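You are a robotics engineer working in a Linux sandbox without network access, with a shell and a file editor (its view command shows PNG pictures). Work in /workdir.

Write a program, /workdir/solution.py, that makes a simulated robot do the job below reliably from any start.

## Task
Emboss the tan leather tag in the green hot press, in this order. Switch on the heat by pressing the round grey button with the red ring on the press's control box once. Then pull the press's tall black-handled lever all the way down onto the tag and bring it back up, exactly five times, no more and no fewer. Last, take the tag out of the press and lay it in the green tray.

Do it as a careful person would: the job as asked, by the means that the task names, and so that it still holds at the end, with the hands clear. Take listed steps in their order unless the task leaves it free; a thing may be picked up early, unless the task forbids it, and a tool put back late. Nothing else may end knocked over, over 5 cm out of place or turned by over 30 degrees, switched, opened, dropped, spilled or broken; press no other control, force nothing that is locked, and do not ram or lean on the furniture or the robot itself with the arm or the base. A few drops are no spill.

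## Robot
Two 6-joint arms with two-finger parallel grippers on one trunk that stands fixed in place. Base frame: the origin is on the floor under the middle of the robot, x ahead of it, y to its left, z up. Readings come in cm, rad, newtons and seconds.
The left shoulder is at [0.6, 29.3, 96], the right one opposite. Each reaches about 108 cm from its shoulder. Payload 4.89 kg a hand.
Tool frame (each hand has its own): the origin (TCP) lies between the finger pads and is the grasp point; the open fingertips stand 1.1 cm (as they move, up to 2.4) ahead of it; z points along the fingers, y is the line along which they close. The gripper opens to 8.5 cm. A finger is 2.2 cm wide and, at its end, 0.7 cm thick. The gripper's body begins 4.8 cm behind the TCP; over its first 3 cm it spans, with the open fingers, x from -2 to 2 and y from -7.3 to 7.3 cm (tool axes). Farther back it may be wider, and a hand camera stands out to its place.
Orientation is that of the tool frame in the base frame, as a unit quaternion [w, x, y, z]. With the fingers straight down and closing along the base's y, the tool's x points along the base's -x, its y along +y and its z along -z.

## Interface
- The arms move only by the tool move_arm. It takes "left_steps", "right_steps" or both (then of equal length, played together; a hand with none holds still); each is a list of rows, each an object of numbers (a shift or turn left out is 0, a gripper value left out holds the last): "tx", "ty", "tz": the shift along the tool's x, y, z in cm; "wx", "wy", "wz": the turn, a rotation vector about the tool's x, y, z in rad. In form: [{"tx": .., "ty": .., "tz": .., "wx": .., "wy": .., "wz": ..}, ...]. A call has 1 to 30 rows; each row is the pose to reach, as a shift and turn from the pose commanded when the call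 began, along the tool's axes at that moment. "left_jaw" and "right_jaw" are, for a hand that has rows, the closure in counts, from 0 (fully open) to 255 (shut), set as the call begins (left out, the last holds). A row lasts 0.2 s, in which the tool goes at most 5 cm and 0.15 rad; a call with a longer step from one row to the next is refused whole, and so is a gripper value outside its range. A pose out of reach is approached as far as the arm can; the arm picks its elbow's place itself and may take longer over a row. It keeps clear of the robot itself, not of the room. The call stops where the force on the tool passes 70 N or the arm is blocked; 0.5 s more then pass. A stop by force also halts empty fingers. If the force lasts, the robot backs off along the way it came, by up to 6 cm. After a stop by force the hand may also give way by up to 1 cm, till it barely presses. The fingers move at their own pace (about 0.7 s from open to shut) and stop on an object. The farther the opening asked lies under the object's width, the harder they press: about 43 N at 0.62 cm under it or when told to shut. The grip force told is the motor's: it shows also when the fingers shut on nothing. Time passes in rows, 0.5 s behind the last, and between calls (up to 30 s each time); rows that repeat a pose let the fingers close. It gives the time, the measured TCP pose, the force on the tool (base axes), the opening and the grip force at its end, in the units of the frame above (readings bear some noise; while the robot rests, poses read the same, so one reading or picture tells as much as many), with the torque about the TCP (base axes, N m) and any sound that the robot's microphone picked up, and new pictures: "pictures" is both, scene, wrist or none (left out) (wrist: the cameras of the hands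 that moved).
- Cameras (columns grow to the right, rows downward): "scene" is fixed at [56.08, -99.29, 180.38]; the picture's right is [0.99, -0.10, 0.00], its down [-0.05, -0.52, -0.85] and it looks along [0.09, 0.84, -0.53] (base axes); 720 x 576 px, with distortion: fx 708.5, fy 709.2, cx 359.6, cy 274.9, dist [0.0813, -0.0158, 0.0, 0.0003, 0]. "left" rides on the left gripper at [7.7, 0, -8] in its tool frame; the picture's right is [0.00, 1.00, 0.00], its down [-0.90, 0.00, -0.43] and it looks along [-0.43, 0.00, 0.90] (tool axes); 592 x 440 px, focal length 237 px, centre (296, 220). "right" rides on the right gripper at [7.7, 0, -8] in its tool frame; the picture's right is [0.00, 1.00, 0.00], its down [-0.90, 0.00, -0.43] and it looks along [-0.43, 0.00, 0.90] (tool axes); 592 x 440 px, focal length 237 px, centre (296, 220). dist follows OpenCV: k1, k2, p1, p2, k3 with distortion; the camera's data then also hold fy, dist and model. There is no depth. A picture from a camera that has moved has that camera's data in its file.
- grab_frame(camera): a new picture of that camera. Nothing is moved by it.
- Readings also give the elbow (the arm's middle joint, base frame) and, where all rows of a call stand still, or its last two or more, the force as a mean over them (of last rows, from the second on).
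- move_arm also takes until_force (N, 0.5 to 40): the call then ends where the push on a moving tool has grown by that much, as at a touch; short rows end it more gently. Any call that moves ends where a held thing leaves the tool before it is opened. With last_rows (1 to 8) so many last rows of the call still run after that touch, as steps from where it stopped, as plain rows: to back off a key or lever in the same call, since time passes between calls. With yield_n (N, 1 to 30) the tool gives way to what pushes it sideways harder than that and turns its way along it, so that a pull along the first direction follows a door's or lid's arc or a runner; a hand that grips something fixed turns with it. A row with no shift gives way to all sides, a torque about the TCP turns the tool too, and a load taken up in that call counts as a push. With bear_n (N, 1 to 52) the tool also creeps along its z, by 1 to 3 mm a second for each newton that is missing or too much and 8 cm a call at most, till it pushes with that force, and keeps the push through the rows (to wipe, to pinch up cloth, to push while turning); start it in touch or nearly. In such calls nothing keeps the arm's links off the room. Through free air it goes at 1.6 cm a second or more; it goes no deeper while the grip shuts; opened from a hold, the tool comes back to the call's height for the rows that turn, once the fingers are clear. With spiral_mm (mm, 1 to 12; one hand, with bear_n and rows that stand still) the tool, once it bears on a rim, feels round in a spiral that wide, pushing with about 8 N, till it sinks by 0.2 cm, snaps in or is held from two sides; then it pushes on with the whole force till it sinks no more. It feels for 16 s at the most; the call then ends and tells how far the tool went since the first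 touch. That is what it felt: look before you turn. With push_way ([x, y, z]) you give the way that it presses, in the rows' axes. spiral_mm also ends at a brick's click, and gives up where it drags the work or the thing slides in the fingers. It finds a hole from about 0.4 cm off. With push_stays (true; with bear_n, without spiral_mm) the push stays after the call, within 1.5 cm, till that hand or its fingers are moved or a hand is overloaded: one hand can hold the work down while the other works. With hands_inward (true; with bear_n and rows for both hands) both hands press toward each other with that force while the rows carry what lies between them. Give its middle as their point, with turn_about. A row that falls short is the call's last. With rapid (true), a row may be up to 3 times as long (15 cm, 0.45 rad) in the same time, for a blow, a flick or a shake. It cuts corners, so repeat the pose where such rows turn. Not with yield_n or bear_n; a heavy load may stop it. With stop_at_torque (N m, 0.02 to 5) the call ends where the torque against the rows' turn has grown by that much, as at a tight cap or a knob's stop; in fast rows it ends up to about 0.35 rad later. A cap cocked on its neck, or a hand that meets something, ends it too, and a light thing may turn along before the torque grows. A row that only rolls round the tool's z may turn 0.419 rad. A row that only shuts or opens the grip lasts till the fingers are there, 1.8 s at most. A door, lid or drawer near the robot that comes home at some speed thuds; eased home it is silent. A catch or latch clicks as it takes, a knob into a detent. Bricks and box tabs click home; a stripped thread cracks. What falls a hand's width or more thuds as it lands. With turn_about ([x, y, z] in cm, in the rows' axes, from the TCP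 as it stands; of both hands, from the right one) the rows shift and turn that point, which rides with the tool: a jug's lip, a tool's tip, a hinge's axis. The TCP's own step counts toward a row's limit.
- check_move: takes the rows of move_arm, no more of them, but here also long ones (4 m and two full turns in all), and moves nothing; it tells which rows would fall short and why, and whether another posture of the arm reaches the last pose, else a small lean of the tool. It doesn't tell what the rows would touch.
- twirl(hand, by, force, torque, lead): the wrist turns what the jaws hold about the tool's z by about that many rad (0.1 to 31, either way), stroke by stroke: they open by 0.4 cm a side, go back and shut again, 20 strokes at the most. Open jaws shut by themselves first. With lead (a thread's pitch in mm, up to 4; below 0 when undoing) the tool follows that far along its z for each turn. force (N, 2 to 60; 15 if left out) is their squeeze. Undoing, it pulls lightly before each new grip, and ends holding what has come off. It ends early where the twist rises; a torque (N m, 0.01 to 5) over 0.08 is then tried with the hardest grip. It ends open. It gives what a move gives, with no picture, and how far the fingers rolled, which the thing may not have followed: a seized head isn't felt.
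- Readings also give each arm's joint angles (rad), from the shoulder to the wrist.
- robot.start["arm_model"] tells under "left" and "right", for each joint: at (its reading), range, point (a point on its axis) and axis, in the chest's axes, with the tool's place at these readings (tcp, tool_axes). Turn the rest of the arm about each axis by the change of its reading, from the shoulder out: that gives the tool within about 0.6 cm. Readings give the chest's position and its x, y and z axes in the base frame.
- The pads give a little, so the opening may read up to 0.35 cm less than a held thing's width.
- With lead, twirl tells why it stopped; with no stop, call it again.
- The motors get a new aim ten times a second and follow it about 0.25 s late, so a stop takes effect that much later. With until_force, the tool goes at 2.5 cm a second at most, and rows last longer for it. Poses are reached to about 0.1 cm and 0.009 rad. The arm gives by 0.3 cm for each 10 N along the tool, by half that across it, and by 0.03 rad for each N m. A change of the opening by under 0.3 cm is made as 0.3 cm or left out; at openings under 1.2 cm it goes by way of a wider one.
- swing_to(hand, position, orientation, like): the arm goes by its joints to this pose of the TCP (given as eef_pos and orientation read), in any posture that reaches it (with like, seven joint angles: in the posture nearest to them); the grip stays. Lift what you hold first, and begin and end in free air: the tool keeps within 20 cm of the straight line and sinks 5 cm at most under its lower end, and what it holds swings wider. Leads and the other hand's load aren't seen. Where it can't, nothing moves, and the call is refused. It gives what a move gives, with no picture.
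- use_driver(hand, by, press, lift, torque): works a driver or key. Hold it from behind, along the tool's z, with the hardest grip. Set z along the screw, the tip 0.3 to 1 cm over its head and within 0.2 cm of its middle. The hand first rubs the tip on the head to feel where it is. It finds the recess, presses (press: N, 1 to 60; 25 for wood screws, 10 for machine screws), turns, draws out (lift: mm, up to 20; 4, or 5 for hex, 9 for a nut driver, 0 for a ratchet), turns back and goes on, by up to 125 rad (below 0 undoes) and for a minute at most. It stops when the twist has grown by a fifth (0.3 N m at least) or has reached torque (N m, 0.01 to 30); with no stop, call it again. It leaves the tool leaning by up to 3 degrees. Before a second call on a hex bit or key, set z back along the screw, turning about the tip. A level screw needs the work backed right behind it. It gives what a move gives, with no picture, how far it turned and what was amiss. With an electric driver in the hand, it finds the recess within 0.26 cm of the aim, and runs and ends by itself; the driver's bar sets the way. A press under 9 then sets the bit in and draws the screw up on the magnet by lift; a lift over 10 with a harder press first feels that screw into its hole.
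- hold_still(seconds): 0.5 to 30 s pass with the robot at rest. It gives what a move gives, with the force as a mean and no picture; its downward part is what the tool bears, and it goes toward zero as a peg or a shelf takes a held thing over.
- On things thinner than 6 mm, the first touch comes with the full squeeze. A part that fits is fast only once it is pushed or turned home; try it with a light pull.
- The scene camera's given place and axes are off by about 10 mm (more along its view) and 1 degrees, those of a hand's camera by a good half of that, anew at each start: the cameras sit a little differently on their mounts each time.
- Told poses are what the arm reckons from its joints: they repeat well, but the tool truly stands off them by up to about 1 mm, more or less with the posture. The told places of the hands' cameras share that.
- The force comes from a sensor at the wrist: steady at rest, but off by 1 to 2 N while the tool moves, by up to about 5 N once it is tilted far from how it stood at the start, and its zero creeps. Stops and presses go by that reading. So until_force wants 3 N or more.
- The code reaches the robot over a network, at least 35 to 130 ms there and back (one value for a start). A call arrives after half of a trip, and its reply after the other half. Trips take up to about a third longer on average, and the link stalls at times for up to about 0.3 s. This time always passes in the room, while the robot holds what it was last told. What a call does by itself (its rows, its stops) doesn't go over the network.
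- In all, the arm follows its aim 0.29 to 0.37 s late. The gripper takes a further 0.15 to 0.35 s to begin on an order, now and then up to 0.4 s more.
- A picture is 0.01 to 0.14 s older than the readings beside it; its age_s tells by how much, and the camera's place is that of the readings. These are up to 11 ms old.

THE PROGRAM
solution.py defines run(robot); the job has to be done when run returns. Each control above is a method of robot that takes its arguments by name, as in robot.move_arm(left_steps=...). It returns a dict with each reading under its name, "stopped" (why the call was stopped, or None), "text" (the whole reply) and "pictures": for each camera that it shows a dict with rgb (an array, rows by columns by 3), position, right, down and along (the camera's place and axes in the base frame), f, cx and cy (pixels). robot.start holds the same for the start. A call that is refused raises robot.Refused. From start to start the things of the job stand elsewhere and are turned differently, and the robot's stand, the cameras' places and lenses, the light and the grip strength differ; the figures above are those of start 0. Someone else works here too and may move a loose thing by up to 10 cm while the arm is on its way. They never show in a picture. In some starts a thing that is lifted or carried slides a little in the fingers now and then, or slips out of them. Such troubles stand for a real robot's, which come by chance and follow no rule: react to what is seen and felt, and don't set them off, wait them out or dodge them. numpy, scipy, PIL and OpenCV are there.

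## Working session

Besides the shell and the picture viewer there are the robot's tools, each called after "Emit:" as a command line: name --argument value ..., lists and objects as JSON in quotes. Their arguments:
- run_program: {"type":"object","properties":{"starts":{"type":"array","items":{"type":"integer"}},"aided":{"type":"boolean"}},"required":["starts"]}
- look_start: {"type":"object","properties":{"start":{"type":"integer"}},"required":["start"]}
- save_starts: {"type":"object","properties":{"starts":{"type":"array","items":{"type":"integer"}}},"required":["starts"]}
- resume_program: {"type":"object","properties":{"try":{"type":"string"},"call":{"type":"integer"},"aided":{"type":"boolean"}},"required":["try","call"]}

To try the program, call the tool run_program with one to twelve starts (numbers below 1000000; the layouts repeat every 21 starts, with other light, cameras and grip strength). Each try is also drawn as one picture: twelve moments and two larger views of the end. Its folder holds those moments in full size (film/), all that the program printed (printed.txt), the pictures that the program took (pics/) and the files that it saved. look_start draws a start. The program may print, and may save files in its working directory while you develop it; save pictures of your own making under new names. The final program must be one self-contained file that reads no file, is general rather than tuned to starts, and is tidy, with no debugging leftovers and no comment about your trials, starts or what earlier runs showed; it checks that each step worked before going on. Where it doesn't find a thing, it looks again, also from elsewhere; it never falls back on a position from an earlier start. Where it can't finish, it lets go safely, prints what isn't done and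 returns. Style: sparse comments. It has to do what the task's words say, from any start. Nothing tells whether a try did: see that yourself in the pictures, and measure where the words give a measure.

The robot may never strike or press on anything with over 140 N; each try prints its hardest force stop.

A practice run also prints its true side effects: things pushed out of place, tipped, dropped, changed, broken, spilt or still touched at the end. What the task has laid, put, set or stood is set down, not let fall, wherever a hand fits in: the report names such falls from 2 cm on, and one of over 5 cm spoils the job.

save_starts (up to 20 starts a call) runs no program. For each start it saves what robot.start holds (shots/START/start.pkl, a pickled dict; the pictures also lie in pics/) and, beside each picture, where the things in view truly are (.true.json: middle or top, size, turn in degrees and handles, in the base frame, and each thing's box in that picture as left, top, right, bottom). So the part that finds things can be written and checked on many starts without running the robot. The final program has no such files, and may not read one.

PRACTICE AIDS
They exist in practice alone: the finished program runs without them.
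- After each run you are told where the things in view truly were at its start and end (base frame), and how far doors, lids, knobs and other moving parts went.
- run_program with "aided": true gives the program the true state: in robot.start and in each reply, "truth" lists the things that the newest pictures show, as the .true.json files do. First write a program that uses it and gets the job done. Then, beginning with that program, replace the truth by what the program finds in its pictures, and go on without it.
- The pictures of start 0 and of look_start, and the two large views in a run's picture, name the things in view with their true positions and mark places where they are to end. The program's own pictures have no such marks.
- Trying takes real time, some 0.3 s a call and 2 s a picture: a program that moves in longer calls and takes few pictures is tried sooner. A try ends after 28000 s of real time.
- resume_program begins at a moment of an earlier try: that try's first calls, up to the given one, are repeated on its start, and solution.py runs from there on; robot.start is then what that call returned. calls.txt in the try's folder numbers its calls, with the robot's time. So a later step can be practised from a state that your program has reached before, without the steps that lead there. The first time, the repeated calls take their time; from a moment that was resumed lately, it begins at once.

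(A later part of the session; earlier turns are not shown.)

Emit:
run_program --starts '[62,77,83,97,98,104]' --aided true

```text
start 62: the program ran to its end; ended at 152 s after 93 calls; force stops 0; side effects: none; picture: runs/015_start62/film.png
truly, at the start (base frame, cm): heat switch of the press middle [83.0, -26.5, 79.0], slid to -0.0 (shut 0.0, open 0.2); press lever middle [88.8, -7.0, 116.6], turned to -0.0 degrees (shut 0.0, open 90.0); tan leather tag middle [84.6, -9.2, 78.3], turned 2.0 degrees; tray for finished tags top [81.3, 13.1, 74.8], turned -105.0 degrees
truly, at the end (base frame, cm): heat switch of the press middle [83.0, -26.5, 79.0], slid to -0.0 (shut 0.0, open 0.2); press lever middle [88.8, -7.0, 116.6], turned to -0.0 degrees (shut 0.0, open 90.0); tan leather tag middle [81.3, 13.8, 75.1], turned -21.0 degrees; tray for finished tags top [81.3, 13.7, 74.8], turned -103.0 degrees; tray for finished tags middle [81.3, 13.7, 75.7], turned -103.0 degrees; heated die middle [82.0, -12.0, 91.3], slid to -0.0 (shut 0.0, open 6.9); temperature dial of the press middle [81.9, -36.5, 79.3], turned to 0.0 degrees (shut 0.0, open 270.0); tray of blank tags middle [73.0, -64.7, 75.7], turned 0.0 degrees
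truly, parts that move: heat switch of the press slides from 0 (shut) to 2 (open) mm: -0 at the start, -0 to -0 on the way, -0 at the end; press lever turns from 0 (shut) to 90 (open) degrees: -0 at the start, -0 to -0 on the way, -0 at the end; heated die slides from 0 (shut) to 69 (open) mm: -0 at the start, -0 to -0 on the way, -0 at the end; temperature dial of the press turns from 0 (shut) to 270 (open) degrees: 0 at the start, 0 to 0 on the way, 0 at the end
case base 0.9
Trying again: the tag slipped from the fingers.
Trying again: nothing was felt under the fingers.
Done

start 77: the program ran to its end; ended at 134 s after 85 calls; force stops 0; side effects: none; picture: runs/015_start77/film.png
truly, at the start (base frame, cm): press lever middle [88.8, -7.0, 116.6], turned to -0.0 degrees (shut 0.0, open 90.0); tan leather tag middle [79.9, -14.3, 78.3], turned -47.0 degrees; tray for finished tags top [76.6, 14.0, 74.8], turned 8.0 degrees
truly, at the end (base frame, cm): heat switch of the press middle [83.0, -26.5, 79.0], slid to -0.0 (shut 0.0, open 0.2); press lever middle [88.8, -7.0, 116.6], turned to -0.0 degrees (shut 0.0, open 90.0); tan leather tag middle [76.3, 14.1, 75.1], turned -20.0 degrees; tray for finished tags top [76.6, 14.0, 74.8], turned 8.0 degrees; tray for finished tags middle [76.6, 14.0, 75.7], turned 8.0 degrees; heated die middle [82.0, -12.0, 91.3], slid to -0.0 (shut 0.0, open 6.9); temperature dial of the press middle [81.9, -36.5, 79.3], turned to 0.0 degrees (shut 0.0, open 270.0); tray of blank tags middle [77.4, -57.0, 75.7], turned 0.0 degrees
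truly, parts that move: press lever turns from 0 (shut) to 90 (open) degrees: -0 at the start, -0 to -0 on the way, -0 at the end; heated die slides from 0 (shut) to 69 (open) mm: -0 at the start, -0 to -0 on the way, -0 at the end; temperature dial of the press turns from 0 (shut) to 270 (open) degrees: 0 at the start, 0 to 0 on the way, 0 at the end; heat switch of the press slides from 0 (shut) to 2 (open) mm: -0 at the start, -0 to -0 on the way, -0 at the end
case rim -1.07
Trying again: the tag slipped from the fingers.
Done

start 83: the program ran to its end; ended at 155 s after 87 calls; force stops 0; side effects: none; picture: runs/015_start83/film.png
truly, at the start (base frame, cm): press lever middle [88.8, -7.0, 116.6], turned to -0.0 degrees (shut 0.0, open 90.0); tan leather tag middle [84.6, -9.2, 78.3], turned 2.0 degrees; tray for finished tags top [81.3, 13.1, 74.8], turned -105.0 degrees
truly, at the end (base frame, cm): heat switch of the press middle [83.0, -26.5, 79.0], slid to -0.0 (shut 0.0, open 0.2); press lever middle [88.8, -7.0, 116.6], turned to -0.0 degrees (shut 0.0, open 90.0); tan leather tag middle [82.8, 12.9, 75.1], turned -21.0 degrees; tray for finished tags top [81.3, 13.1, 74.8], turned -105.0 degrees; tray for finished tags middle [81.3, 13.1, 75.7], turned -105.0 degrees; heated die middle [82.0, -12.0, 91.3], slid to -0.0 (shut 0.0, open 6.9); temperature dial of the press middle [81.9, -36.5, 79.3], turned to 0.0 degrees (shut 0.0, open 270.0); tray of blank tags middle [73.0, -64.7, 75.7], turned 0.0 degrees
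truly, parts that move: press lever turns from 0 (shut) to 90 (open) degrees: -0 at the start, -0 to -0 on the way, -0 at the end; heated die slides from 0 (shut) to 69 (open) mm: -0 at the start, -0 to -0 on the way, -0 at the end; temperature dial of the press turns from 0 (shut) to 270 (open) degrees: 0 at the start, 0 to 0 on the way, 0 at the end; heat switch of the press slides from 0 (shut) to 2 (open) mm: -0 at the start, -0 to -0 on the way, -0 at the end
case rim 0.42
Trying again: the tag slipped from the fingers.
Done

start 97: the program ran to its end; ended at 104 s after 62 calls; force stops 0; side effects: none; picture: runs/015_start97/film.png
truly, at the start (base frame, cm): heat switch of the press middle [83.0, -21.5, 79.0], slid to -0.0 (shut 0.0, open 0.2); press lever middle [88.8, -2.0, 116.6], turned to -0.0 degrees (shut 0.0, open 90.0); tan leather tag middle [78.8, -3.6, 78.3], turned -102.0 degrees; tray for finished tags top [76.2, 15.8, 74.8], turned 171.0 degrees
truly, at the end (base frame, cm): heat switch of the press middle [83.0, -21.5, 79.0], slid to -0.0 (shut 0.0, open 0.2); press lever middle [88.8, -2.0, 116.6], turned to -0.0 degrees (shut 0.0, open 90.0); tan leather tag middle [79.9, 8.8, 75.1], turned -9.0 degrees; tray for finished tags top [76.2, 15.8, 74.8], turned 171.0 degrees; tray for finished tags middle [76.2, 15.8, 75.7], turned 171.0 degrees; heated die middle [82.0, -7.0, 91.3], slid to -0.0 (shut 0.0, open 6.9); temperature dial of the press middle [81.9, -31.5, 79.3], turned to 0.0 degrees (shut 0.0, open 270.0); tray of blank tags middle [82.6, -52.0, 75.7], turned 0.0 degrees
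truly, parts that move: heat switch of the press slides from 0 (shut) to 2 (open) mm: -0 at the start, -0 to -0 on the way, -0 at the end; press lever turns from 0 (shut) to 90 (open) degrees: -0 at the start, -0 to -0 on the way, -0 at the end; heated die slides from 0 (shut) to 69 (open) mm: -0 at the start, -0 to -0 on the way, -0 at the end; temperature dial of the press turns from 0 (shut) to 270 (open) degrees: 0 at the start, 0 to 0 on the way, 0 at the end
case rim -0.21
Trying again: the tag slipped from the fingers.
Done

start 98: the program ran to its end; ended at 94 s after 60 calls; force stops 0; side effects: none; picture: runs/015_start98/film.png
truly, at the start (base frame, cm): heat switch of the press middle [83.0, -26.5, 79.0], slid to -0.0 (shut 0.0, open 0.2); press lever middle [88.8, -7.0, 116.6], turned to -0.0 degrees (shut 0.0, open 90.0); tan leather tag middle [79.9, -14.3, 78.3], turned -47.0 degrees; tray for finished tags top [76.6, 14.0, 74.8], turned 8.0 degrees
truly, at the end (base frame, cm): heat switch of the press middle [83.0, -26.5, 79.0], slid to -0.0 (shut 0.0, open 0.2); press lever middle [88.8, -7.0, 116.6], turned to -0.0 degrees (shut 0.0, open 90.0); tan leather tag middle [76.9, 13.8, 75.1], turned -10.0 degrees; tray for finished tags top [76.6, 14.0, 74.8], turned 8.0 degrees; tray for finished tags middle [76.6, 14.0, 75.7], turned 8.0 degrees; heated die middle [82.0, -12.0, 91.3], slid to -0.0 (shut 0.0, open 6.9); temperature dial of the press middle [81.9, -36.5, 79.3], turned to 0.0 degrees (shut 0.0, open 270.0); tray of blank tags middle [77.4, -57.0, 75.7], turned 0.0 degrees
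truly, parts that move: heat switch of the press slides from 0 (shut) to 2 (open) mm: -0 at the start, -0 to -0 on the way, -0 at the end; press lever turns from 0 (shut) to 90 (open) degrees: -0 at the start, -0 to -0 on the way, -0 at the end; heated die slides from 0 (shut) to 69 (open) mm: -0 at the start, -0 to -0 on the way, -0 at the end; temperature dial of the press turns from 0 (shut) to 270 (open) degrees: 0 at the start, 0 to 0 on the way, 0 at the end
case base 1.18
Trying again: the left arm did not arrive (stopped in row 6 (left hand): the held thing left the tool; the commanded pose is now the measured one).
Done

start 104: the program ran to its end; ended at 310 s after 200 calls; force stops 0; side effects: tan leather tag was let fall 3 cm into its place; picture: runs/015_start104/film.png
truly, at the start (base frame, cm): press lever middle [88.8, -7.0, 116.6], turned to -0.0 degrees (shut 0.0, open 90.0); tan leather tag middle [84.6, -9.2, 78.3], turned 2.0 degrees; tray for finished tags top [81.3, 13.1, 74.8], turned -105.0 degrees
truly, at the end (base frame, cm): heat switch of the press middle [83.0, -26.5, 79.0], slid to -0.0 (shut 0.0, open 0.2); press lever middle [88.8, -7.0, 116.6], turned to -0.0 degrees (shut 0.0, open 90.0); tan leather tag middle [80.5, 1.9, 74.7], turned -14.0 degrees; tray for finished tags top [81.3, 13.3, 74.8], turned -104.0 degrees; tray for finished tags middle [81.3, 13.3, 75.7], turned -104.0 degrees; heated die middle [82.0, -12.0, 91.3], slid to -0.0 (shut 0.0, open 6.9); temperature dial of the press middle [81.9, -36.5, 79.3], turned to 0.0 degrees (shut 0.0, open 270.0); tray of blank tags middle [73.0, -64.7, 75.7], turned 0.0 degrees
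truly, parts that move: press lever turns from 0 (shut) to 90 (open) degrees: -0 at the start, -0 to -0 on the way, -0 at the end; heated die slides from 0 (shut) to 69 (open) mm: -0 at the start, -0 to -0 on the way, -0 at the end; temperature dial of the press turns from 0 (shut) to 270 (open) degrees: 0 at the start, 0 to 0 on the way, 0 at the end; heat switch of the press slides from 0 (shut) to 2 (open) mm: -0 at the start, -0 to -0 on the way, -0 at the end
case rim -1.11
Trying again: the tag slipped from the fingers.
Trying again: nothing was felt under the fingers.
FAILED the tag did not end up where it should
```

```bash
cd /workdir && ls runs | tail -20 && sed -n '/^DROP/,$p' runs/015_start104/log.txt | grep -v '^  tray' | head -80
```

```text
013_start64
013_start65
013_start66
013_start67
014_start53
014_start59
014_start62
014_start68
014_start69
014_start70
014_start71
014_start76
014_start77
014_start83
015_start104
015_start62
015_start77
015_start83
015_start97
015_start98
DROP rim -1.11 [-0.57 13.79  1.09]
tag [-0.62 13.08 -3.3 ] -26.68 0.75 0.19
inspect [-1.06 13.66 -2.28] -14.63 [-0.1  -0.47  0.88] 0.07
plan time 4.44
plan drag [-1.22 13.06 -2.62] -40.0 45 -> [-14.22  13.06  -3.3 ] -40.0
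confirm 0.94 0.05
touch False [ 0.06  0.06 -0.69] [-1.22 13.06 -2.62] -40.0 45
tag [ 2.39 48.7  -3.3 ] 30.0 0.0 0.0
tag [-1.63 14.   -3.3 ] -14.04 0.9 0.03
inspect [-1.55 13.64 -2.93] -11.54 [ 0.   -0.4   0.92] 0.23
plan time 4.86
plan drag [-1.55 13.64 -2.93] -10.0 45 -> [-14.55  13.64  -3.3 ] -10.0
confirm 0.45 0.2
tag [  0.36 -22.27  -3.3 ] -30.0 0.0 0.0
tag [-1.61 14.02 -3.3 ] -13.43 0.9 0.03
inspect [-1.55 13.63 -2.96] -11.46 [ 0.   -0.4   0.92] 0.23
plan time 4.58
plan drag [-1.55 13.63 -2.96] -10.0 45 -> [-14.35  15.89  -3.3 ] -10.0
confirm 0.4 0.22
tag [30.8  49.04 -3.3 ] -20.0 0.0 0.0
tag [-1.61 14.01 -3.3 ] -14.48 0.91 0.03
inspect [-1.52 13.58 -3.08] -10.54 [-0.   -0.4   0.92] 0.24
plan time 4.75
plan drag [-1.52 13.58 -3.08] -10.0 45 -> [-14.52  13.58  -3.3 ] -10.0
confirm 0.43 0.2
tag [ 14.71 -21.94  -3.3 ] 40.0 0.0 0.0
tag [-1.6  13.97 -3.3 ] -14.32 0.9 0.03
inspect [-1.51 13.57 -3.05] -10.98 [-0.   -0.4   0.91] 0.24
plan time 4.9
plan drag [-1.51 13.57 -3.05] -10.0 45 -> [-14.51  13.57  -3.3 ] -10.0
confirm 0.38 0.27
tag [-6.36 45.67 -3.3 ] -10.0 0.0 0.0
tag [-1.62 14.01 -3.3 ] -14.47 0.9 0.03
inspect [-1.56 13.64 -2.92] -11.52 [ 0.01 -0.41  0.91] 0.24
plan time 4.69
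plan drag [-1.56 13.64 -2.92] -10.0 45 -> [-14.56  13.64  -3.3 ] -10.0
confirm 0.48 0.2
tag [ 22.18 -22.14  -3.3 ] 0.0 0.0 0.0
tag [-1.6  13.99 -3.3 ] -14.84 0.9 0.03
inspect [-1.59 13.62 -2.87] -11.75 [ 0.01 -0.42  0.91] 0.24
plan time 4.71
plan drag [-1.59 13.62 -2.87] -10.0 45 -> [-14.59  13.62  -3.3 ] -10.0
confirm 0.43 0.23
tag [-1.06 45.66 -3.3 ] -10.0 0.0 0.0
tag [-1.65 13.98 -3.3 ] -14.28 0.9 0.03
inspect [-1.51 13.57 -3.14] -10.44 [-0.02 -0.39  0.92] 0.22
plan time 4.88
plan drag [-1.51 13.57 -3.14] -10.0 45 -> [-14.31  15.83  -3.3 ] -22.42
confirm 0.42 0.22
tag [-6.81 42.15 -3.3 ] -10.0 0.0 0.0
tag [-1.62 14.   -3.3 ] -14.49 0.9 0.03
inspect [-1.53 13.6  -3.05] -10.56 [-0.01 -0.4   0.92] 0.24
plan time 4.64
plan drag [-1.53 13.6  -3.05] -10.0 45 -> [-14.53  13.6   -3.3 ] -10.0
confirm 0.41 0.22
tag [ 20.11 -32.86  -3.3 ] -10.0 0.0 0.0
tag [-1.62 13.99 -3.3 ] -14.84 0.9 0.03
inspect [-1.54 13.59 -3.06] -10.49 [-0.02 -0.41  0.91] 0.24
plan time 4.65
plan drag [-1.54 13.59 -3.06] -10.0 45 -> [-14.54  13.59  -3.3 ] -10.0
confirm 0.44 0.21
tag [-8.57 45.66 -3.3 ] -10.0 0.0 0.0
tag [-1.59 13.99 -3.3 ] -14.05 0.9 0.03
inspect [-1.51 13.58 -3.1 ] -10.29 [-0.01 -0.4   0.92] 0.24
plan time 4.74
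plan drag [-1.51 13.58 -3.1 ] -10.0 45 -> [-14.51  13.58  -3.3 ] -10.0
confirm 0.45 0.21
tag [30.27 53.29 -3.3 ] 80.0 0.0 0.0
tag [-1.62 14.01 -3.3 ] -13.8 0.9 0.03
inspect [-1.53 13.57 -3.12] -10.54 [-0.02 -0.4   0.92] 0.24
plan time 4.75
plan drag [-1.53 13.57 -3.12] -10.0 45 -> [-14.33  15.83  -3.3 ] -10.0
confirm 0.44 0.21
tag [ 18.34 -33.3   -3.3 ] -10.0 0.0 0.0
tag [-1.6  13.98 -3.3 ] -14.03 0.9 0.03
inspect [-1.51 13.58 -3.11] -10.62 [-0.01 -0.4   0.91] 0.24
plan time 4.69
plan drag [-1.51 13.58 -3.11] -10.0 45 -> [-14.51  13.58  -3.3 ] -10.0
confirm 0.47 0.2
```

```bash
cd /workdir && cat dev/parts/a_head.py dev/parts/b_vision.py
```

```text
"""Emboss the leather tag in the hot press, then lay it in the green tray. Lengths in cm."""
import functools
import itertools

import cv2
import numpy as np
from numpy.linalg import inv, norm
from scipy.ndimage import map_coordinates
from scipy.optimize import least_squares, minimize
from scipy.spatial.transform import Rotation

# The press's frame: origin on the middle of the red pad, x toward the column, z up.
PAD_HALF, BASE_TOP, TABLE = 6.5, -0.4, -3.6
BUTTON = np.array([0.9, -14.5, 0.9])
LAMP = np.array([1.0, -18.0, 0.95])
PIVOT = np.array([4.0, 5.0, 26.4])
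RING = (1.09, -14.5, 0.95, 1.54)
LABEL = (-3.36, -2.77, 2.77, 24.05, 27.85)
DISPLAY = (1.04, -23.45, -16.52, 4.55, 7.1)
PRESS_PARTS = np.array([                        # x, y and z ranges
    [-6.5, 6.5, -6.5, 6.5, -1.0, 0.0],          # pad
    [-8.0, 21.5, -10.5, 10.5, -3.6, -0.4],      # base
    [-7.2, -5.6, 8.6, 10.2, -1.0, 0.2],         # bolts
    [-7.2, -5.6, -10.2, -8.6, -1.0, 0.2],
    [-1.1, 1.1, -1.7, 1.7, 6.9, 8.0],           # die
    [-3.5, 3.5, -4.25, 4.25, 7.7, 12.4],        # heated block
    [-1.5, 1.5, -1.5, 1.5, 12.0, 22.0],         # ram
    [-3.3, 12.0, -3.6, 6.6, 21.5, 33.0],        # head
    [3.0, 12.0, 3.5, 6.5, 31.0, 55.0],          # raised lever
    [12.0, 20.0, -3.7, 3.7, -0.4, 30.5],        # column
    [1.1, 19.0, -28.5, -11.0, -3.6, 8.9],       # control box
    [-1.7, 1.0, -26.5, -22.5, -0.8, 3.2],       # dial
])
SOLIDS = np.vstack([PRESS_PARTS, [-40.0, 60.0, -80.0, 80.0, -10.0, TABLE]])
DIE_SIZE, HANDLE_WIDTH = (2.0, 3.2), 2.65
TAG_SIZE, TAG_THICK = (7.6, 4.4), 0.3
TRAY_SIZE, TRAY_INSIDE, TRAY_FLOOR, TRAY_RIM = (18.0, 18.0), (16.4, 16.4), -3.15, -1.1
TRAY_PARTS = np.array([[*x, *y, TABLE, TRAY_RIM] for wall in ((-9.0, -8.2), (8.2, 9.0))
                       for x, y in ((wall, (-9.0, 9.0)), ((-9.0, 9.0), wall))]
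                      + [[-9.0, 9.0, -9.0, 9.0, TABLE, TRAY_FLOOR]])

STROKES = 5
FULLY_OPEN, CAGE_WIDTH, DRAG_WIDTH = 8.5, 3.85, 1.5
TRAVEL_HEIGHT = 0.9                             # of the fingertips over the pad
UP = np.array([0.0, 0.0, 1.0])


class Trouble(Exception):
    """A step could not be done."""


# ---------------------------------------------------------------- geometry

def unit(v):
    return np.asarray(v, float) / norm(v)


def turn(vector):
    return cv2.Rodrigues(np.asarray(vector, float))[0]


def turn_vector(rotation):
    return Rotation.from_matrix(rotation).as_rotvec()


def heading(degrees):
    return np.array([np.cos(np.radians(degrees)), np.sin(np.radians(degrees)), 0.0])


def pose(position, rotation=np.eye(3)):
    result = np.eye(4)
    result[:3, :3], result[:3, 3] = rotation, position
    return result


def level_pose(position, yaw):
    return pose(position, turn(UP * np.radians(yaw)))


def apply(frame, points):
    return np.asarray(points, float) @ frame[:3, :3].T + frame[:3, 3]


def shifted(frame, shift):
    return pose(frame[:3, 3] + shift, frame[:3, :3])


def axes(z, x):
    z = unit(z)
    x = unit(x - z * (x @ z))
    return np.column_stack([x, np.cross(z, x), z])


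def aim(azimuth, pitch, roll=0.0):
    """Fingers toward the azimuth and pitched down; without roll the camera is on top."""
    c, s = np.cos(np.radians(pitch)), np.sin(np.radians(pitch))
    ahead = heading(azimuth)
    return axes(c * ahead - s * UP, s * ahead + c * UP) @ turn(UP * np.radians(roll))


def line(start, end, step=4.0, step_turn=0.12):
    shift, twist = end[:3, 3] - start[:3, 3], turn_vector(start[:3, :3].T @ end[:3, :3])
    count = int(np.ceil(max(1, norm(shift) / step, norm(twist) / step_turn)))
    return [pose(start[:3, 3] + shift * k, start[:3, :3] @ turn(twist * k))
            for k in np.arange(1, count + 1) / count]


def grid(xs, ys, zs):
    return np.array(list(itertools.product(xs, ys, zs)), float)


def box_distance(points, boxes):
    gaps = np.maximum(boxes[None, :, 0::2] - points[:, None], points[:, None] - boxes[None, :, 1::2])
    return norm(np.maximum(gaps, 0), axis=2) + np.minimum(gaps.max(2), 0)


def hidden(eye, points, boxes=PRESS_PARTS[5:]):
    """Which points lie behind the boxes; these are the press's upright parts unless given."""
    rays = points - eye + 1e-9
    result = np.zeros(points.shape[:-1], bool)
    for box in boxes:
        a, b = (box[0::2] - eye) / rays, (box[1::2] - eye) / rays
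        enter, leave = np.minimum(a, b).max(-1), np.maximum(a, b).min(-1)
        result |= (enter < leave) & (enter > 0) & (enter < 0.98)
    return result


# ------------------------------------------------------------------ vision

def ramp(values, zero, one):
    return np.clip((values - zero) / (one - zero), 0, 1)


def sample(image, pixels):
    return map_coordinates(image, [pixels[..., 1], pixels[..., 0]], order=1, mode='constant')


class View:
    """A hand camera's picture. `mount` is the shift and turn of the camera off its told place."""

    def __init__(self, picture, mount):
        self.mount = mount
        self.told = pose(picture['position'],
                         np.column_stack([picture[k] for k in ('right', 'down', 'along')]))
        self.focal = picture['f']
        self.centre = np.array([picture['cx'], picture['cy']]) - 0.5
        self.rgb = cv2.GaussianBlur(picture['rgb'].astype(np.float32), (0, 0), 0.7)
        hue, self.saturation, self.value = cv2.split(cv2.cvtColor(self.rgb, cv2.COLOR_RGB2HSV))
        self.hue = (hue + 60) % 360 - 60

    def eye(self):
        return self.told @ pose(self.mount[:3], turn(self.mount[3:]))

    def eye_in(self, frame):
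        return apply(inv(frame), self.eye()[:3, 3])

    def pixels(self, frame, points):
        seen = apply(inv(self.eye()) @ frame, points)
        return self.centre + self.focal * seen[..., :2] / np.maximum(seen[..., 2:], 1e-3)

    def colour(self, low, high, saturation):
        return (ramp(self.hue, low - 2, low + 2) * ramp(self.hue, high + 2, high - 2)
                * ramp(self.saturation, saturation - 0.05, saturation + 0.05)
                * ramp(self.value, 30, 42))

    def evidence(self, *colour):
        """1 on the colour, -1 off it, and 0 on what is as dark as the fingers."""
        mask = self.colour(*colour)
        return mask - (1 - mask) * ramp(self.value, 42, 58)


def spot_press(views):
    """Rough pose of the press: a red pad on a teal base, with a yellow label above it."""
    span = np.linspace(-5.5, 5.5, 6)
    base = np.vstack([grid(span, [-8.5, 8.5], [BASE_TOP]), grid([8.5], span, [BASE_TOP]),
                      grid([-7.6], span, [-1.0])])
    parts = [(grid(span, span, [0]), (-10, 32, 0.42)), (base, (140, 195, 0.2)),
             (grid([LABEL[0]], [-2, 0, 2], [24.6, 26, 27.3]), (38, 65, 0.5))]
    masks = [[cv2.GaussianBlur(v.colour(*colour), (0, 0), 2.5) for _, colour in parts] for v in views]

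    def scores(guesses):
        c, s = np.cos(np.radians(guesses[:, 3:])), np.sin(np.radians(guesses[:, 3:]))
        result = np.zeros((len(views), len(parts), len(guesses)))
        for k, (points, _) in enumerate(parts):
            x, y, z = points.T
            world = np.stack([c * x - s * y, s * x + c * y, 0 * c + z], -1) + guesses[:, None, :3]
            for i, view in enumerate(views):
                result[i, k] = sample(masks[i][k], view.pixels(np.eye(4), world)).mean(1)
        return np.sqrt(result[:, 0] * result[:, 1]).mean(0) + 0.5 * result[:, 2].mean(0)

    guesses = []
    for view in views:
        _, _, stats, middles = cv2.connectedComponentsWithStats(np.uint8(view.colour(-10, 22, 0.42) > 0.5))
        eye = view.eye()
        for blob in 1 + np.argsort(-stats[1:, 4])[:6]:
            ray = eye[:3, :3] @ np.append((middles[blob] - view.centre) / view.focal, 1)
            guesses += [np.append(eye[:3, 3] + ray * reach, yaw)
                        for reach in np.arange(25, 130, 3) for yaw in range(-60, 61, 15)]
    if not guesses:
        return None
    guesses, dice = np.array(guesses), np.random.default_rng(0)
    for spread in (3, 2, 1.5, 1, 0.6, 0.3):
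        best = guesses[np.argsort(-scores(guesses))[:12]]
        guesses = np.vstack([best, best.repeat(50, 0) + dice.normal(0, spread, (600, 4)) * [1, 1, 1, 4]])
    result = scores(guesses)
    return guesses[result.argmax()] if result.max() > 0.35 else None


def press_outlines(eye):
    """Points on the press's coloured outlines: position, outward way, tangent, colour weights."""
    marks = []

    def square(middle, a, b, weights, skirt=0.0):
        for out, along in ((a, b), (-a, b), (b, a), (-b, a)):
            drop = skirt * UP * ((eye - middle - out) @ out > 0)
            marks.extend((middle + out + along * k - drop, unit(out), unit(along), weights)
                         for k in np.linspace(-0.76, 0.76, 9))

    x_way, y_way = np.eye(3)[:2]
    square(np.zeros(3), PAD_HALF * x_way, PAD_HALF * y_way, (1, -1, 0), skirt=0.3)
    for (x, y0, y1, z0, z1), weights in ((LABEL, (1, 0, -1)), (DISPLAY, (-1, 0, 0))):
        square(np.array([x, (y0 + y1) / 2, (z0 + z1) / 2]), (y1 - y0) / 2 * y_way, (z1 - z0) / 2 * UP, weights)
    for angle in np.arange(20) * np.pi / 10:
        out = np.cos(angle) * y_way + np.sin(angle) * UP
        marks.append((RING[:3] + RING[3] * out, out, np.cross(x_way, out), (1, -1, 0)))
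    return [np.array(column, float) for column in zip(*marks)]


def find_outlines(view, frame, reach):
    """Model points, the edge pixels found within `reach` of them, and the edges' normals."""
    eye = view.eye_in(frame)
    points, outward, tangent, weights = press_outlines(eye)
    pixels = view.pixels(frame, points)
    normals = (view.pixels(frame, points + 0.05 * tangent) - pixels)[:, ::-1] * [1, -1]
    normals /= norm(normals, axis=1, keepdims=True) + 1e-9
    facing = ((view.pixels(frame, points + 0.05 * outward) - pixels) * normals).sum(1)
    normals *= np.sign(facing)[:, None]
    window = 1.5 + reach * view.focal / norm(points - eye, axis=1)[:, None]
    offsets = np.arange(-window.max() - 1, window.max() + 1, 0.25)
    probes = pixels[:, None] + offsets[:, None] * normals[:, None]
    inside = ((probes > 1) & (probes < np.array(view.hue.shape[::-1]) - 2)).all(2)
    profile = sum(sample(view.rgb[..., k], probes) * weights[:, k:k + 1] for k in range(3))
    fall, offsets = profile[:, :-8] - profile[:, 8:], offsets[4:-4]
    fall *= inside[:, :-8] & inside[:, 8:] & (np.abs(offsets) < window)
    peak, strength = offsets[fall.argmax(1)][:, None], fall.max(1, keepdims=True)
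    crest = np.maximum(fall - 0.6 * strength, 0) * (np.abs(offsets - peak) < 3) + 1e-9
    found = pixels + normals * (crest @ offsets / crest.sum(1))[:, None]
    good = ((strength > 12) & (np.abs(peak) < window - 0.3))[:, 0] & (np.abs(facing) > 0.075)
    good &= ~hidden(eye, points)
    return points[good], found[good], normals[good]


def fit_press(views, guess, mounts):
    """Fits the press's pose and the cameras' `mounts` (in place) to the outlines in all views."""
    spread = np.tile([0.7, 0.7, 1.2, 0.012, 0.012, 0.012], len(mounts))
    values = np.append(guess, mounts)

    def misfit(values, outlines, softness):
        mounts[:] = values[4:].reshape(mounts.shape)
        frame = level_pose(values[:3], values[3])
        errors = np.concatenate([((view.pixels(frame, points) - found) * normals).sum(1)
                                 for view, (points, found, normals) in zip(views, outlines)])
        tamed = np.sign(errors) * np.sqrt(np.log1p((errors / softness) ** 2))
        return np.append(tamed, values[4:] / spread)

    for reach in (3.5, 2.5, 1.5, 0.8, 0.4, 0.2, 0.1):
        outlines = [find_outlines(view, level_pose(values[:3], values[3]), reach) for view in views]
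        arguments = outlines, 0.5 + 2 * reach
        values = least_squares(misfit, values, args=arguments, x_scale='jac', max_nfev=15).x
        errors = misfit(values, *arguments)[:-mounts.size]
    agreeing = (np.abs(errors) < 1).sum() / len(views)
    return values[:4], agreeing


def pad_hue(views, frame):
    points = grid(np.linspace(-5.5, 5.5, 12), np.linspace(-5.5, 5.5, 12), [0])
    hues = np.concatenate([sample(view.hue, view.pixels(frame, points)) for view in views])
    return np.percentile(hues[(hues > 0) & (hues < 30)], 40)


def match_rectangle(view, frame, image, middle, reach, cell, size):
    """Best place of a level rectangle near `middle` on an evidence image.

    Returns its pose, the share of it that was seen, and how much speaks against it.
    """
    span = np.arange(-reach, reach + cell / 2, cell)
    points = (middle + grid(span, span, [0])).reshape(len(span), len(span), 3)
    evidence = sample(image, view.pixels(frame, points))
    evidence[hidden(view.eye_in(frame), points)] = 0

    def cover(offsets, yaw, grow=0.0):
        inward = np.array(size) / 2 + grow - np.abs(offsets @ turn(UP * np.radians(yaw)))[..., :2]
        return ramp(inward, -2 * cell, 2 * cell).prod(-1)

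    half = int(norm(size) / 2 / cell) + 2
    steps = np.arange(-half, half + 1) * cell
    patch = grid(steps, steps, [0]).reshape(len(steps), len(steps), 3)
    trials = []
    for yaw in range(0, 180, 10):
        sums = cv2.filter2D(evidence, -1, cover(patch, yaw), borderType=cv2.BORDER_CONSTANT)
        trials.append((sums.max(), *points.reshape(-1, 3)[sums.argmax(), :2], yaw))
    start = np.array(max(trials)[1:])
    near = norm(points[..., :2] - start[:2], axis=2) < norm(size) / 2 + 3
    points, evidence = points[near], evidence[near]
    simplex = start + np.vstack([np.zeros(3), np.diag([cell, cell, 4])])
    x, y, yaw = minimize(lambda v: -evidence @ cover(points - [v[0], v[1], 0], v[2]), start, method='Nelder-Mead',
                         options={'initial_simplex': simplex, 'xatol': 0.01, 'fatol': 0.01}).x
    offsets = points - [x, y, 0]
    inner, border = cover(offsets, yaw, -0.3), cover(offsets, yaw, 2.0) - cover(offsets, yaw, 1.0)
    yes, no = np.maximum(evidence, 0), np.maximum(-evidence, 0)
    against = no @ inner / inner.sum() + yes @ border / border.sum()
    return level_pose([x, y, middle[2]], yaw), yes @ inner / inner.sum(), against


def fit_leaning(views, frame, images, middle, obstacles):
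    """Full pose of the tag's top from several views, however it leans, and its mean misfit."""
    points = grid(np.linspace(-4.8, 4.8, 25), np.linspace(-3.2, 3.2, 17), [0])
    inward = (np.array(TAG_SIZE) / 2 - np.abs(points[:, :2])).min(1)

    def fit(guess, blurred, softness, visible=True):
        wanted = 2 * ramp(inward, -softness, softness) - 1

        def misfit(values):
            tag = frame @ pose(values[:3], turn(values[3:]))
            seen = np.array([sample(image, view.pixels(tag, points)) for view, image in zip(views, blurred)])
            return ((seen - wanted) * visible).ravel()

        return least_squares(misfit, guess, x_scale=[1, 1, 1, 0.3, 0.3, 0.3], max_nfev=25)

    guesses = [np.append(middle, turn_vector(turn(lean) @ turn(UP * np.radians(yaw))))
               for yaw in (0, 45, 90, 135) for lean in [0 * UP] + [0.6 * heading(a) for a in (0, 90, 180, 270)]]
    for blur, softness in ((7, 0.9), (2, 0.25)):
        blurred = [cv2.GaussianBlur(image, (0, 0), blur) for image in images]
        fits = sorted((fit(guess, blurred, softness) for guess in guesses), key=lambda result: result.cost)
        guesses = [result.x for result in fits[:4]]
    best = fits[0]
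    for _ in range(2):
        placed = apply(pose(best.x[:3], turn(best.x[3:])), points)
        covered = [[hidden(view.eye_in(frame @ place), apply(inv(place), placed) + 0.3 * UP, boxes)
                    for place, boxes in obstacles] for view in views]
        best = fit(best.x, blurred, softness, ~np.any(covered, axis=1))
    tag = pose(best.x[:3], turn(best.x[3:]))
    tag = tag if tag[2, 2] > 0 else tag @ np.diag([1, -1, -1, 1])
    return tag @ pose(TAG_THICK / 2 * UP), np.abs(best.fun).mean()
```

```bash
cd /workdir && cat dev/parts/c_arm.py
```

```text
# -------------------------------------------------------------------- arms

def fingertip(width):
    """Lower front edge of the fingers in the tool's frame; it moves ahead as they close."""
    return np.array([-1.1, 0.0, 0.94 * np.sqrt(5.715 ** 2 - (width / 2 - 0.49) ** 2) - 2.946])


@functools.lru_cache(None)
def hand_balls(width):
    """The hand with its camera as balls (x, y, z, radius), safety margins included."""
    tip, half = fingertip(width)[2], width / 2
    crank = 0.58 - np.arcsin((half - 0.57) / 5.75)
    knuckle = half + 2.55, tip - 5.1
    links = [((half + 0.35, tip - 0.35), (half + 0.4, tip - 2.3), (-0.75, 0.75), 0.5),
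             ((half + 0.7, tip - 2.9), knuckle, (-0.7, 0.7), 0.85),
             (knuckle, (3.06 + 3.17 * np.cos(crank), 3.17 * np.sin(crank) - 8.35), (0,), 1.0),
             ((half + 0.75, tip - 4.45), (1.3, -7.75), (-1.4, 1.4), 0.95)]
    balls = [(0, 0, z, 4.5) for z in np.arange(-11.5, -28.1, -2.75)]
    balls += [(-5.5, y, z, 0.4) for y in (-2.1, 0, 2.1) for z in (-8.3, -9.2, -10.1, -12)]
    for side in (-1, 1):
        balls.append((8.4, side * 0.9, -9.9, 2.6))
        balls += [(x, side * y, z, radius) for start, end, xs, radius in links
                  for x in xs for y, z in np.linspace(start, end, 5)]
    return np.array(balls)


class Arm:
    """One arm and its camera. Poses are those of the tool in `frame`."""

    POSTURE = (0.1, 0.3, 1.6, 0.2, -1.6, 0.0)       # elbow up, wrist bent down

    def __init__(self, robot, side, frame, mount):
        self.robot, self.side, self.frame, self.mount = robot, side, frame, mount
        self.reply = robot.start
        model = {key: np.array(value) for key, value in robot.start['arm_model'][side].items()
                 if key in ('at', 'range', 'point', 'axis', 'tcp', 'tool_axes')}
        chest = pose(robot.start['chest position'], np.transpose(robot.start['chest axes']))
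        self.turning = norm(model['axis'], axis=1) > 0.5
        self.zero, self.limits = model['at'][self.turning], model['range'][self.turning]
        self.joint_points = apply(chest, model['point'][self.turning])
        self.joint_axes = np.array([unit(chest[:3, :3] @ axis) for axis in model['axis'][self.turning]])
        self.tool = chest @ pose(model['tcp'], axes(model['tool_axes'][2], model['tool_axes'][0]))

    def reading(self, name):
        return np.array(self.reply[f'{self.side}_{name}'])

    def pose(self):
        rotation = Rotation.from_quat(np.roll(self.reading('orientation'), -1)).as_matrix()
        return inv(self.frame) @ pose(self.reading('eef_pos'), rotation)

    def force(self):
        return self.reading('contact_force') @ self.frame[:3, :3]

    def grips(self, width):
        return abs(self.reading('gripper_width') - width) < 0.35 and self.reading('finger_force') > 4

    def look(self):
        return View(self.robot.grab_frame(camera=self.side)['pictures'][self.side], self.mount)

    def solve(self, target):
        """Joint angles and joint places for a pose, or None where it is awkward to reach."""
        goal, angles = self.frame @ target, np.array(self.POSTURE)
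        for _ in range(40):
            chain, points, directions = np.eye(4), [], []
            for point, axis, angle in zip(self.joint_points, self.joint_axes, angles - self.zero):
                points.append(apply(chain, point))
                directions.append(chain[:3, :3] @ axis)
                rotation = turn(axis * angle)
                chain = chain @ pose(point - rotation @ point, rotation)
            tool = chain @ self.tool
            error = np.append(goal[:3, 3] - tool[:3, 3], 30 * turn_vector(goal[:3, :3] @ tool[:3, :3].T))
            if norm(error) < 0.05:
                inside = (np.abs(angles - self.limits.mean(1)) < np.ptp(self.limits, axis=1) / 2 - 0.1).all()
                bent = angles[2] > 0.35 and 0.25 < -angles[4] < np.pi - 0.25
                return (angles, apply(inv(self.frame), points)) if inside and bent else None
            jacobian = np.hstack([np.cross(directions, tool[:3, 3] - points), 30 * np.array(directions)]).T
            step = jacobian.T @ np.linalg.solve(jacobian @ jacobian.T + 0.5 * np.eye(6), error)
            angles = angles + step * min(1, 0.4 / np.abs(step).max())
        return None

    def swing(self, target):
        solution = self.solve(target)
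        like = np.zeros(len(self.turning))
        like[self.turning] = solution[0] if solution else self.POSTURE
        goal = self.frame @ target
        self.reply = self.robot.swing_to(
            hand=self.side, position=goal[:3, 3].tolist(), like=like.tolist(),
            orientation=np.roll(Rotation.from_matrix(goal[:3, :3]).as_quat(), 1).tolist())

    def play(self, poses, width=None, start=None, **options):
        """Runs through the poses and tells why it was stopped, if it was.

        Under load the arm gives way, so `start` must then be the pose last commanded.
        """
        start = self.pose() if start is None else start
        if width is not None:
            options[f'{self.side}_jaw'] = int(round(255 * (1 - width / FULLY_OPEN)))
        for first in range(0, len(poses), 30):
            steps = [inv(start) @ target for target in poses[first:first + 30]]
            options[f'{self.side}_steps'] = [
                dict(zip(('tx', 'ty', 'tz', 'wx', 'wy', 'wz'),
                         np.append(step[:3, 3], turn_vector(step[:3, :3])).tolist())) for step in steps]
            self.reply = self.robot.move_arm(**options)
            if self.reply['stopped']:
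                break
            start = start @ steps[-1]
        return self.reply['stopped']

    def go(self, *waypoints, step=4.0, **options):
        poses = [self.pose()]
        for waypoint in waypoints:
            poses += line(poses[-1], waypoint, step)
        stopped = self.play(poses[1:], **options)
        if stopped or norm(self.pose()[:3, 3] - poses[-1][:3, 3]) > 1.0:
            raise Trouble(f'the {self.side} arm did not arrive ({stopped or "out of reach"})')

    def feel(self, shift, force=4.0, step=0.12):
        """Creeps along `shift` and tells whether it touched something."""
        here = self.pose()
        return bool(self.play(line(here, shifted(here, shift), step), until_force=force))

    def set_width(self, width, start=None):
        self.play([self.pose() if start is None else start] * 5, width, start)
```

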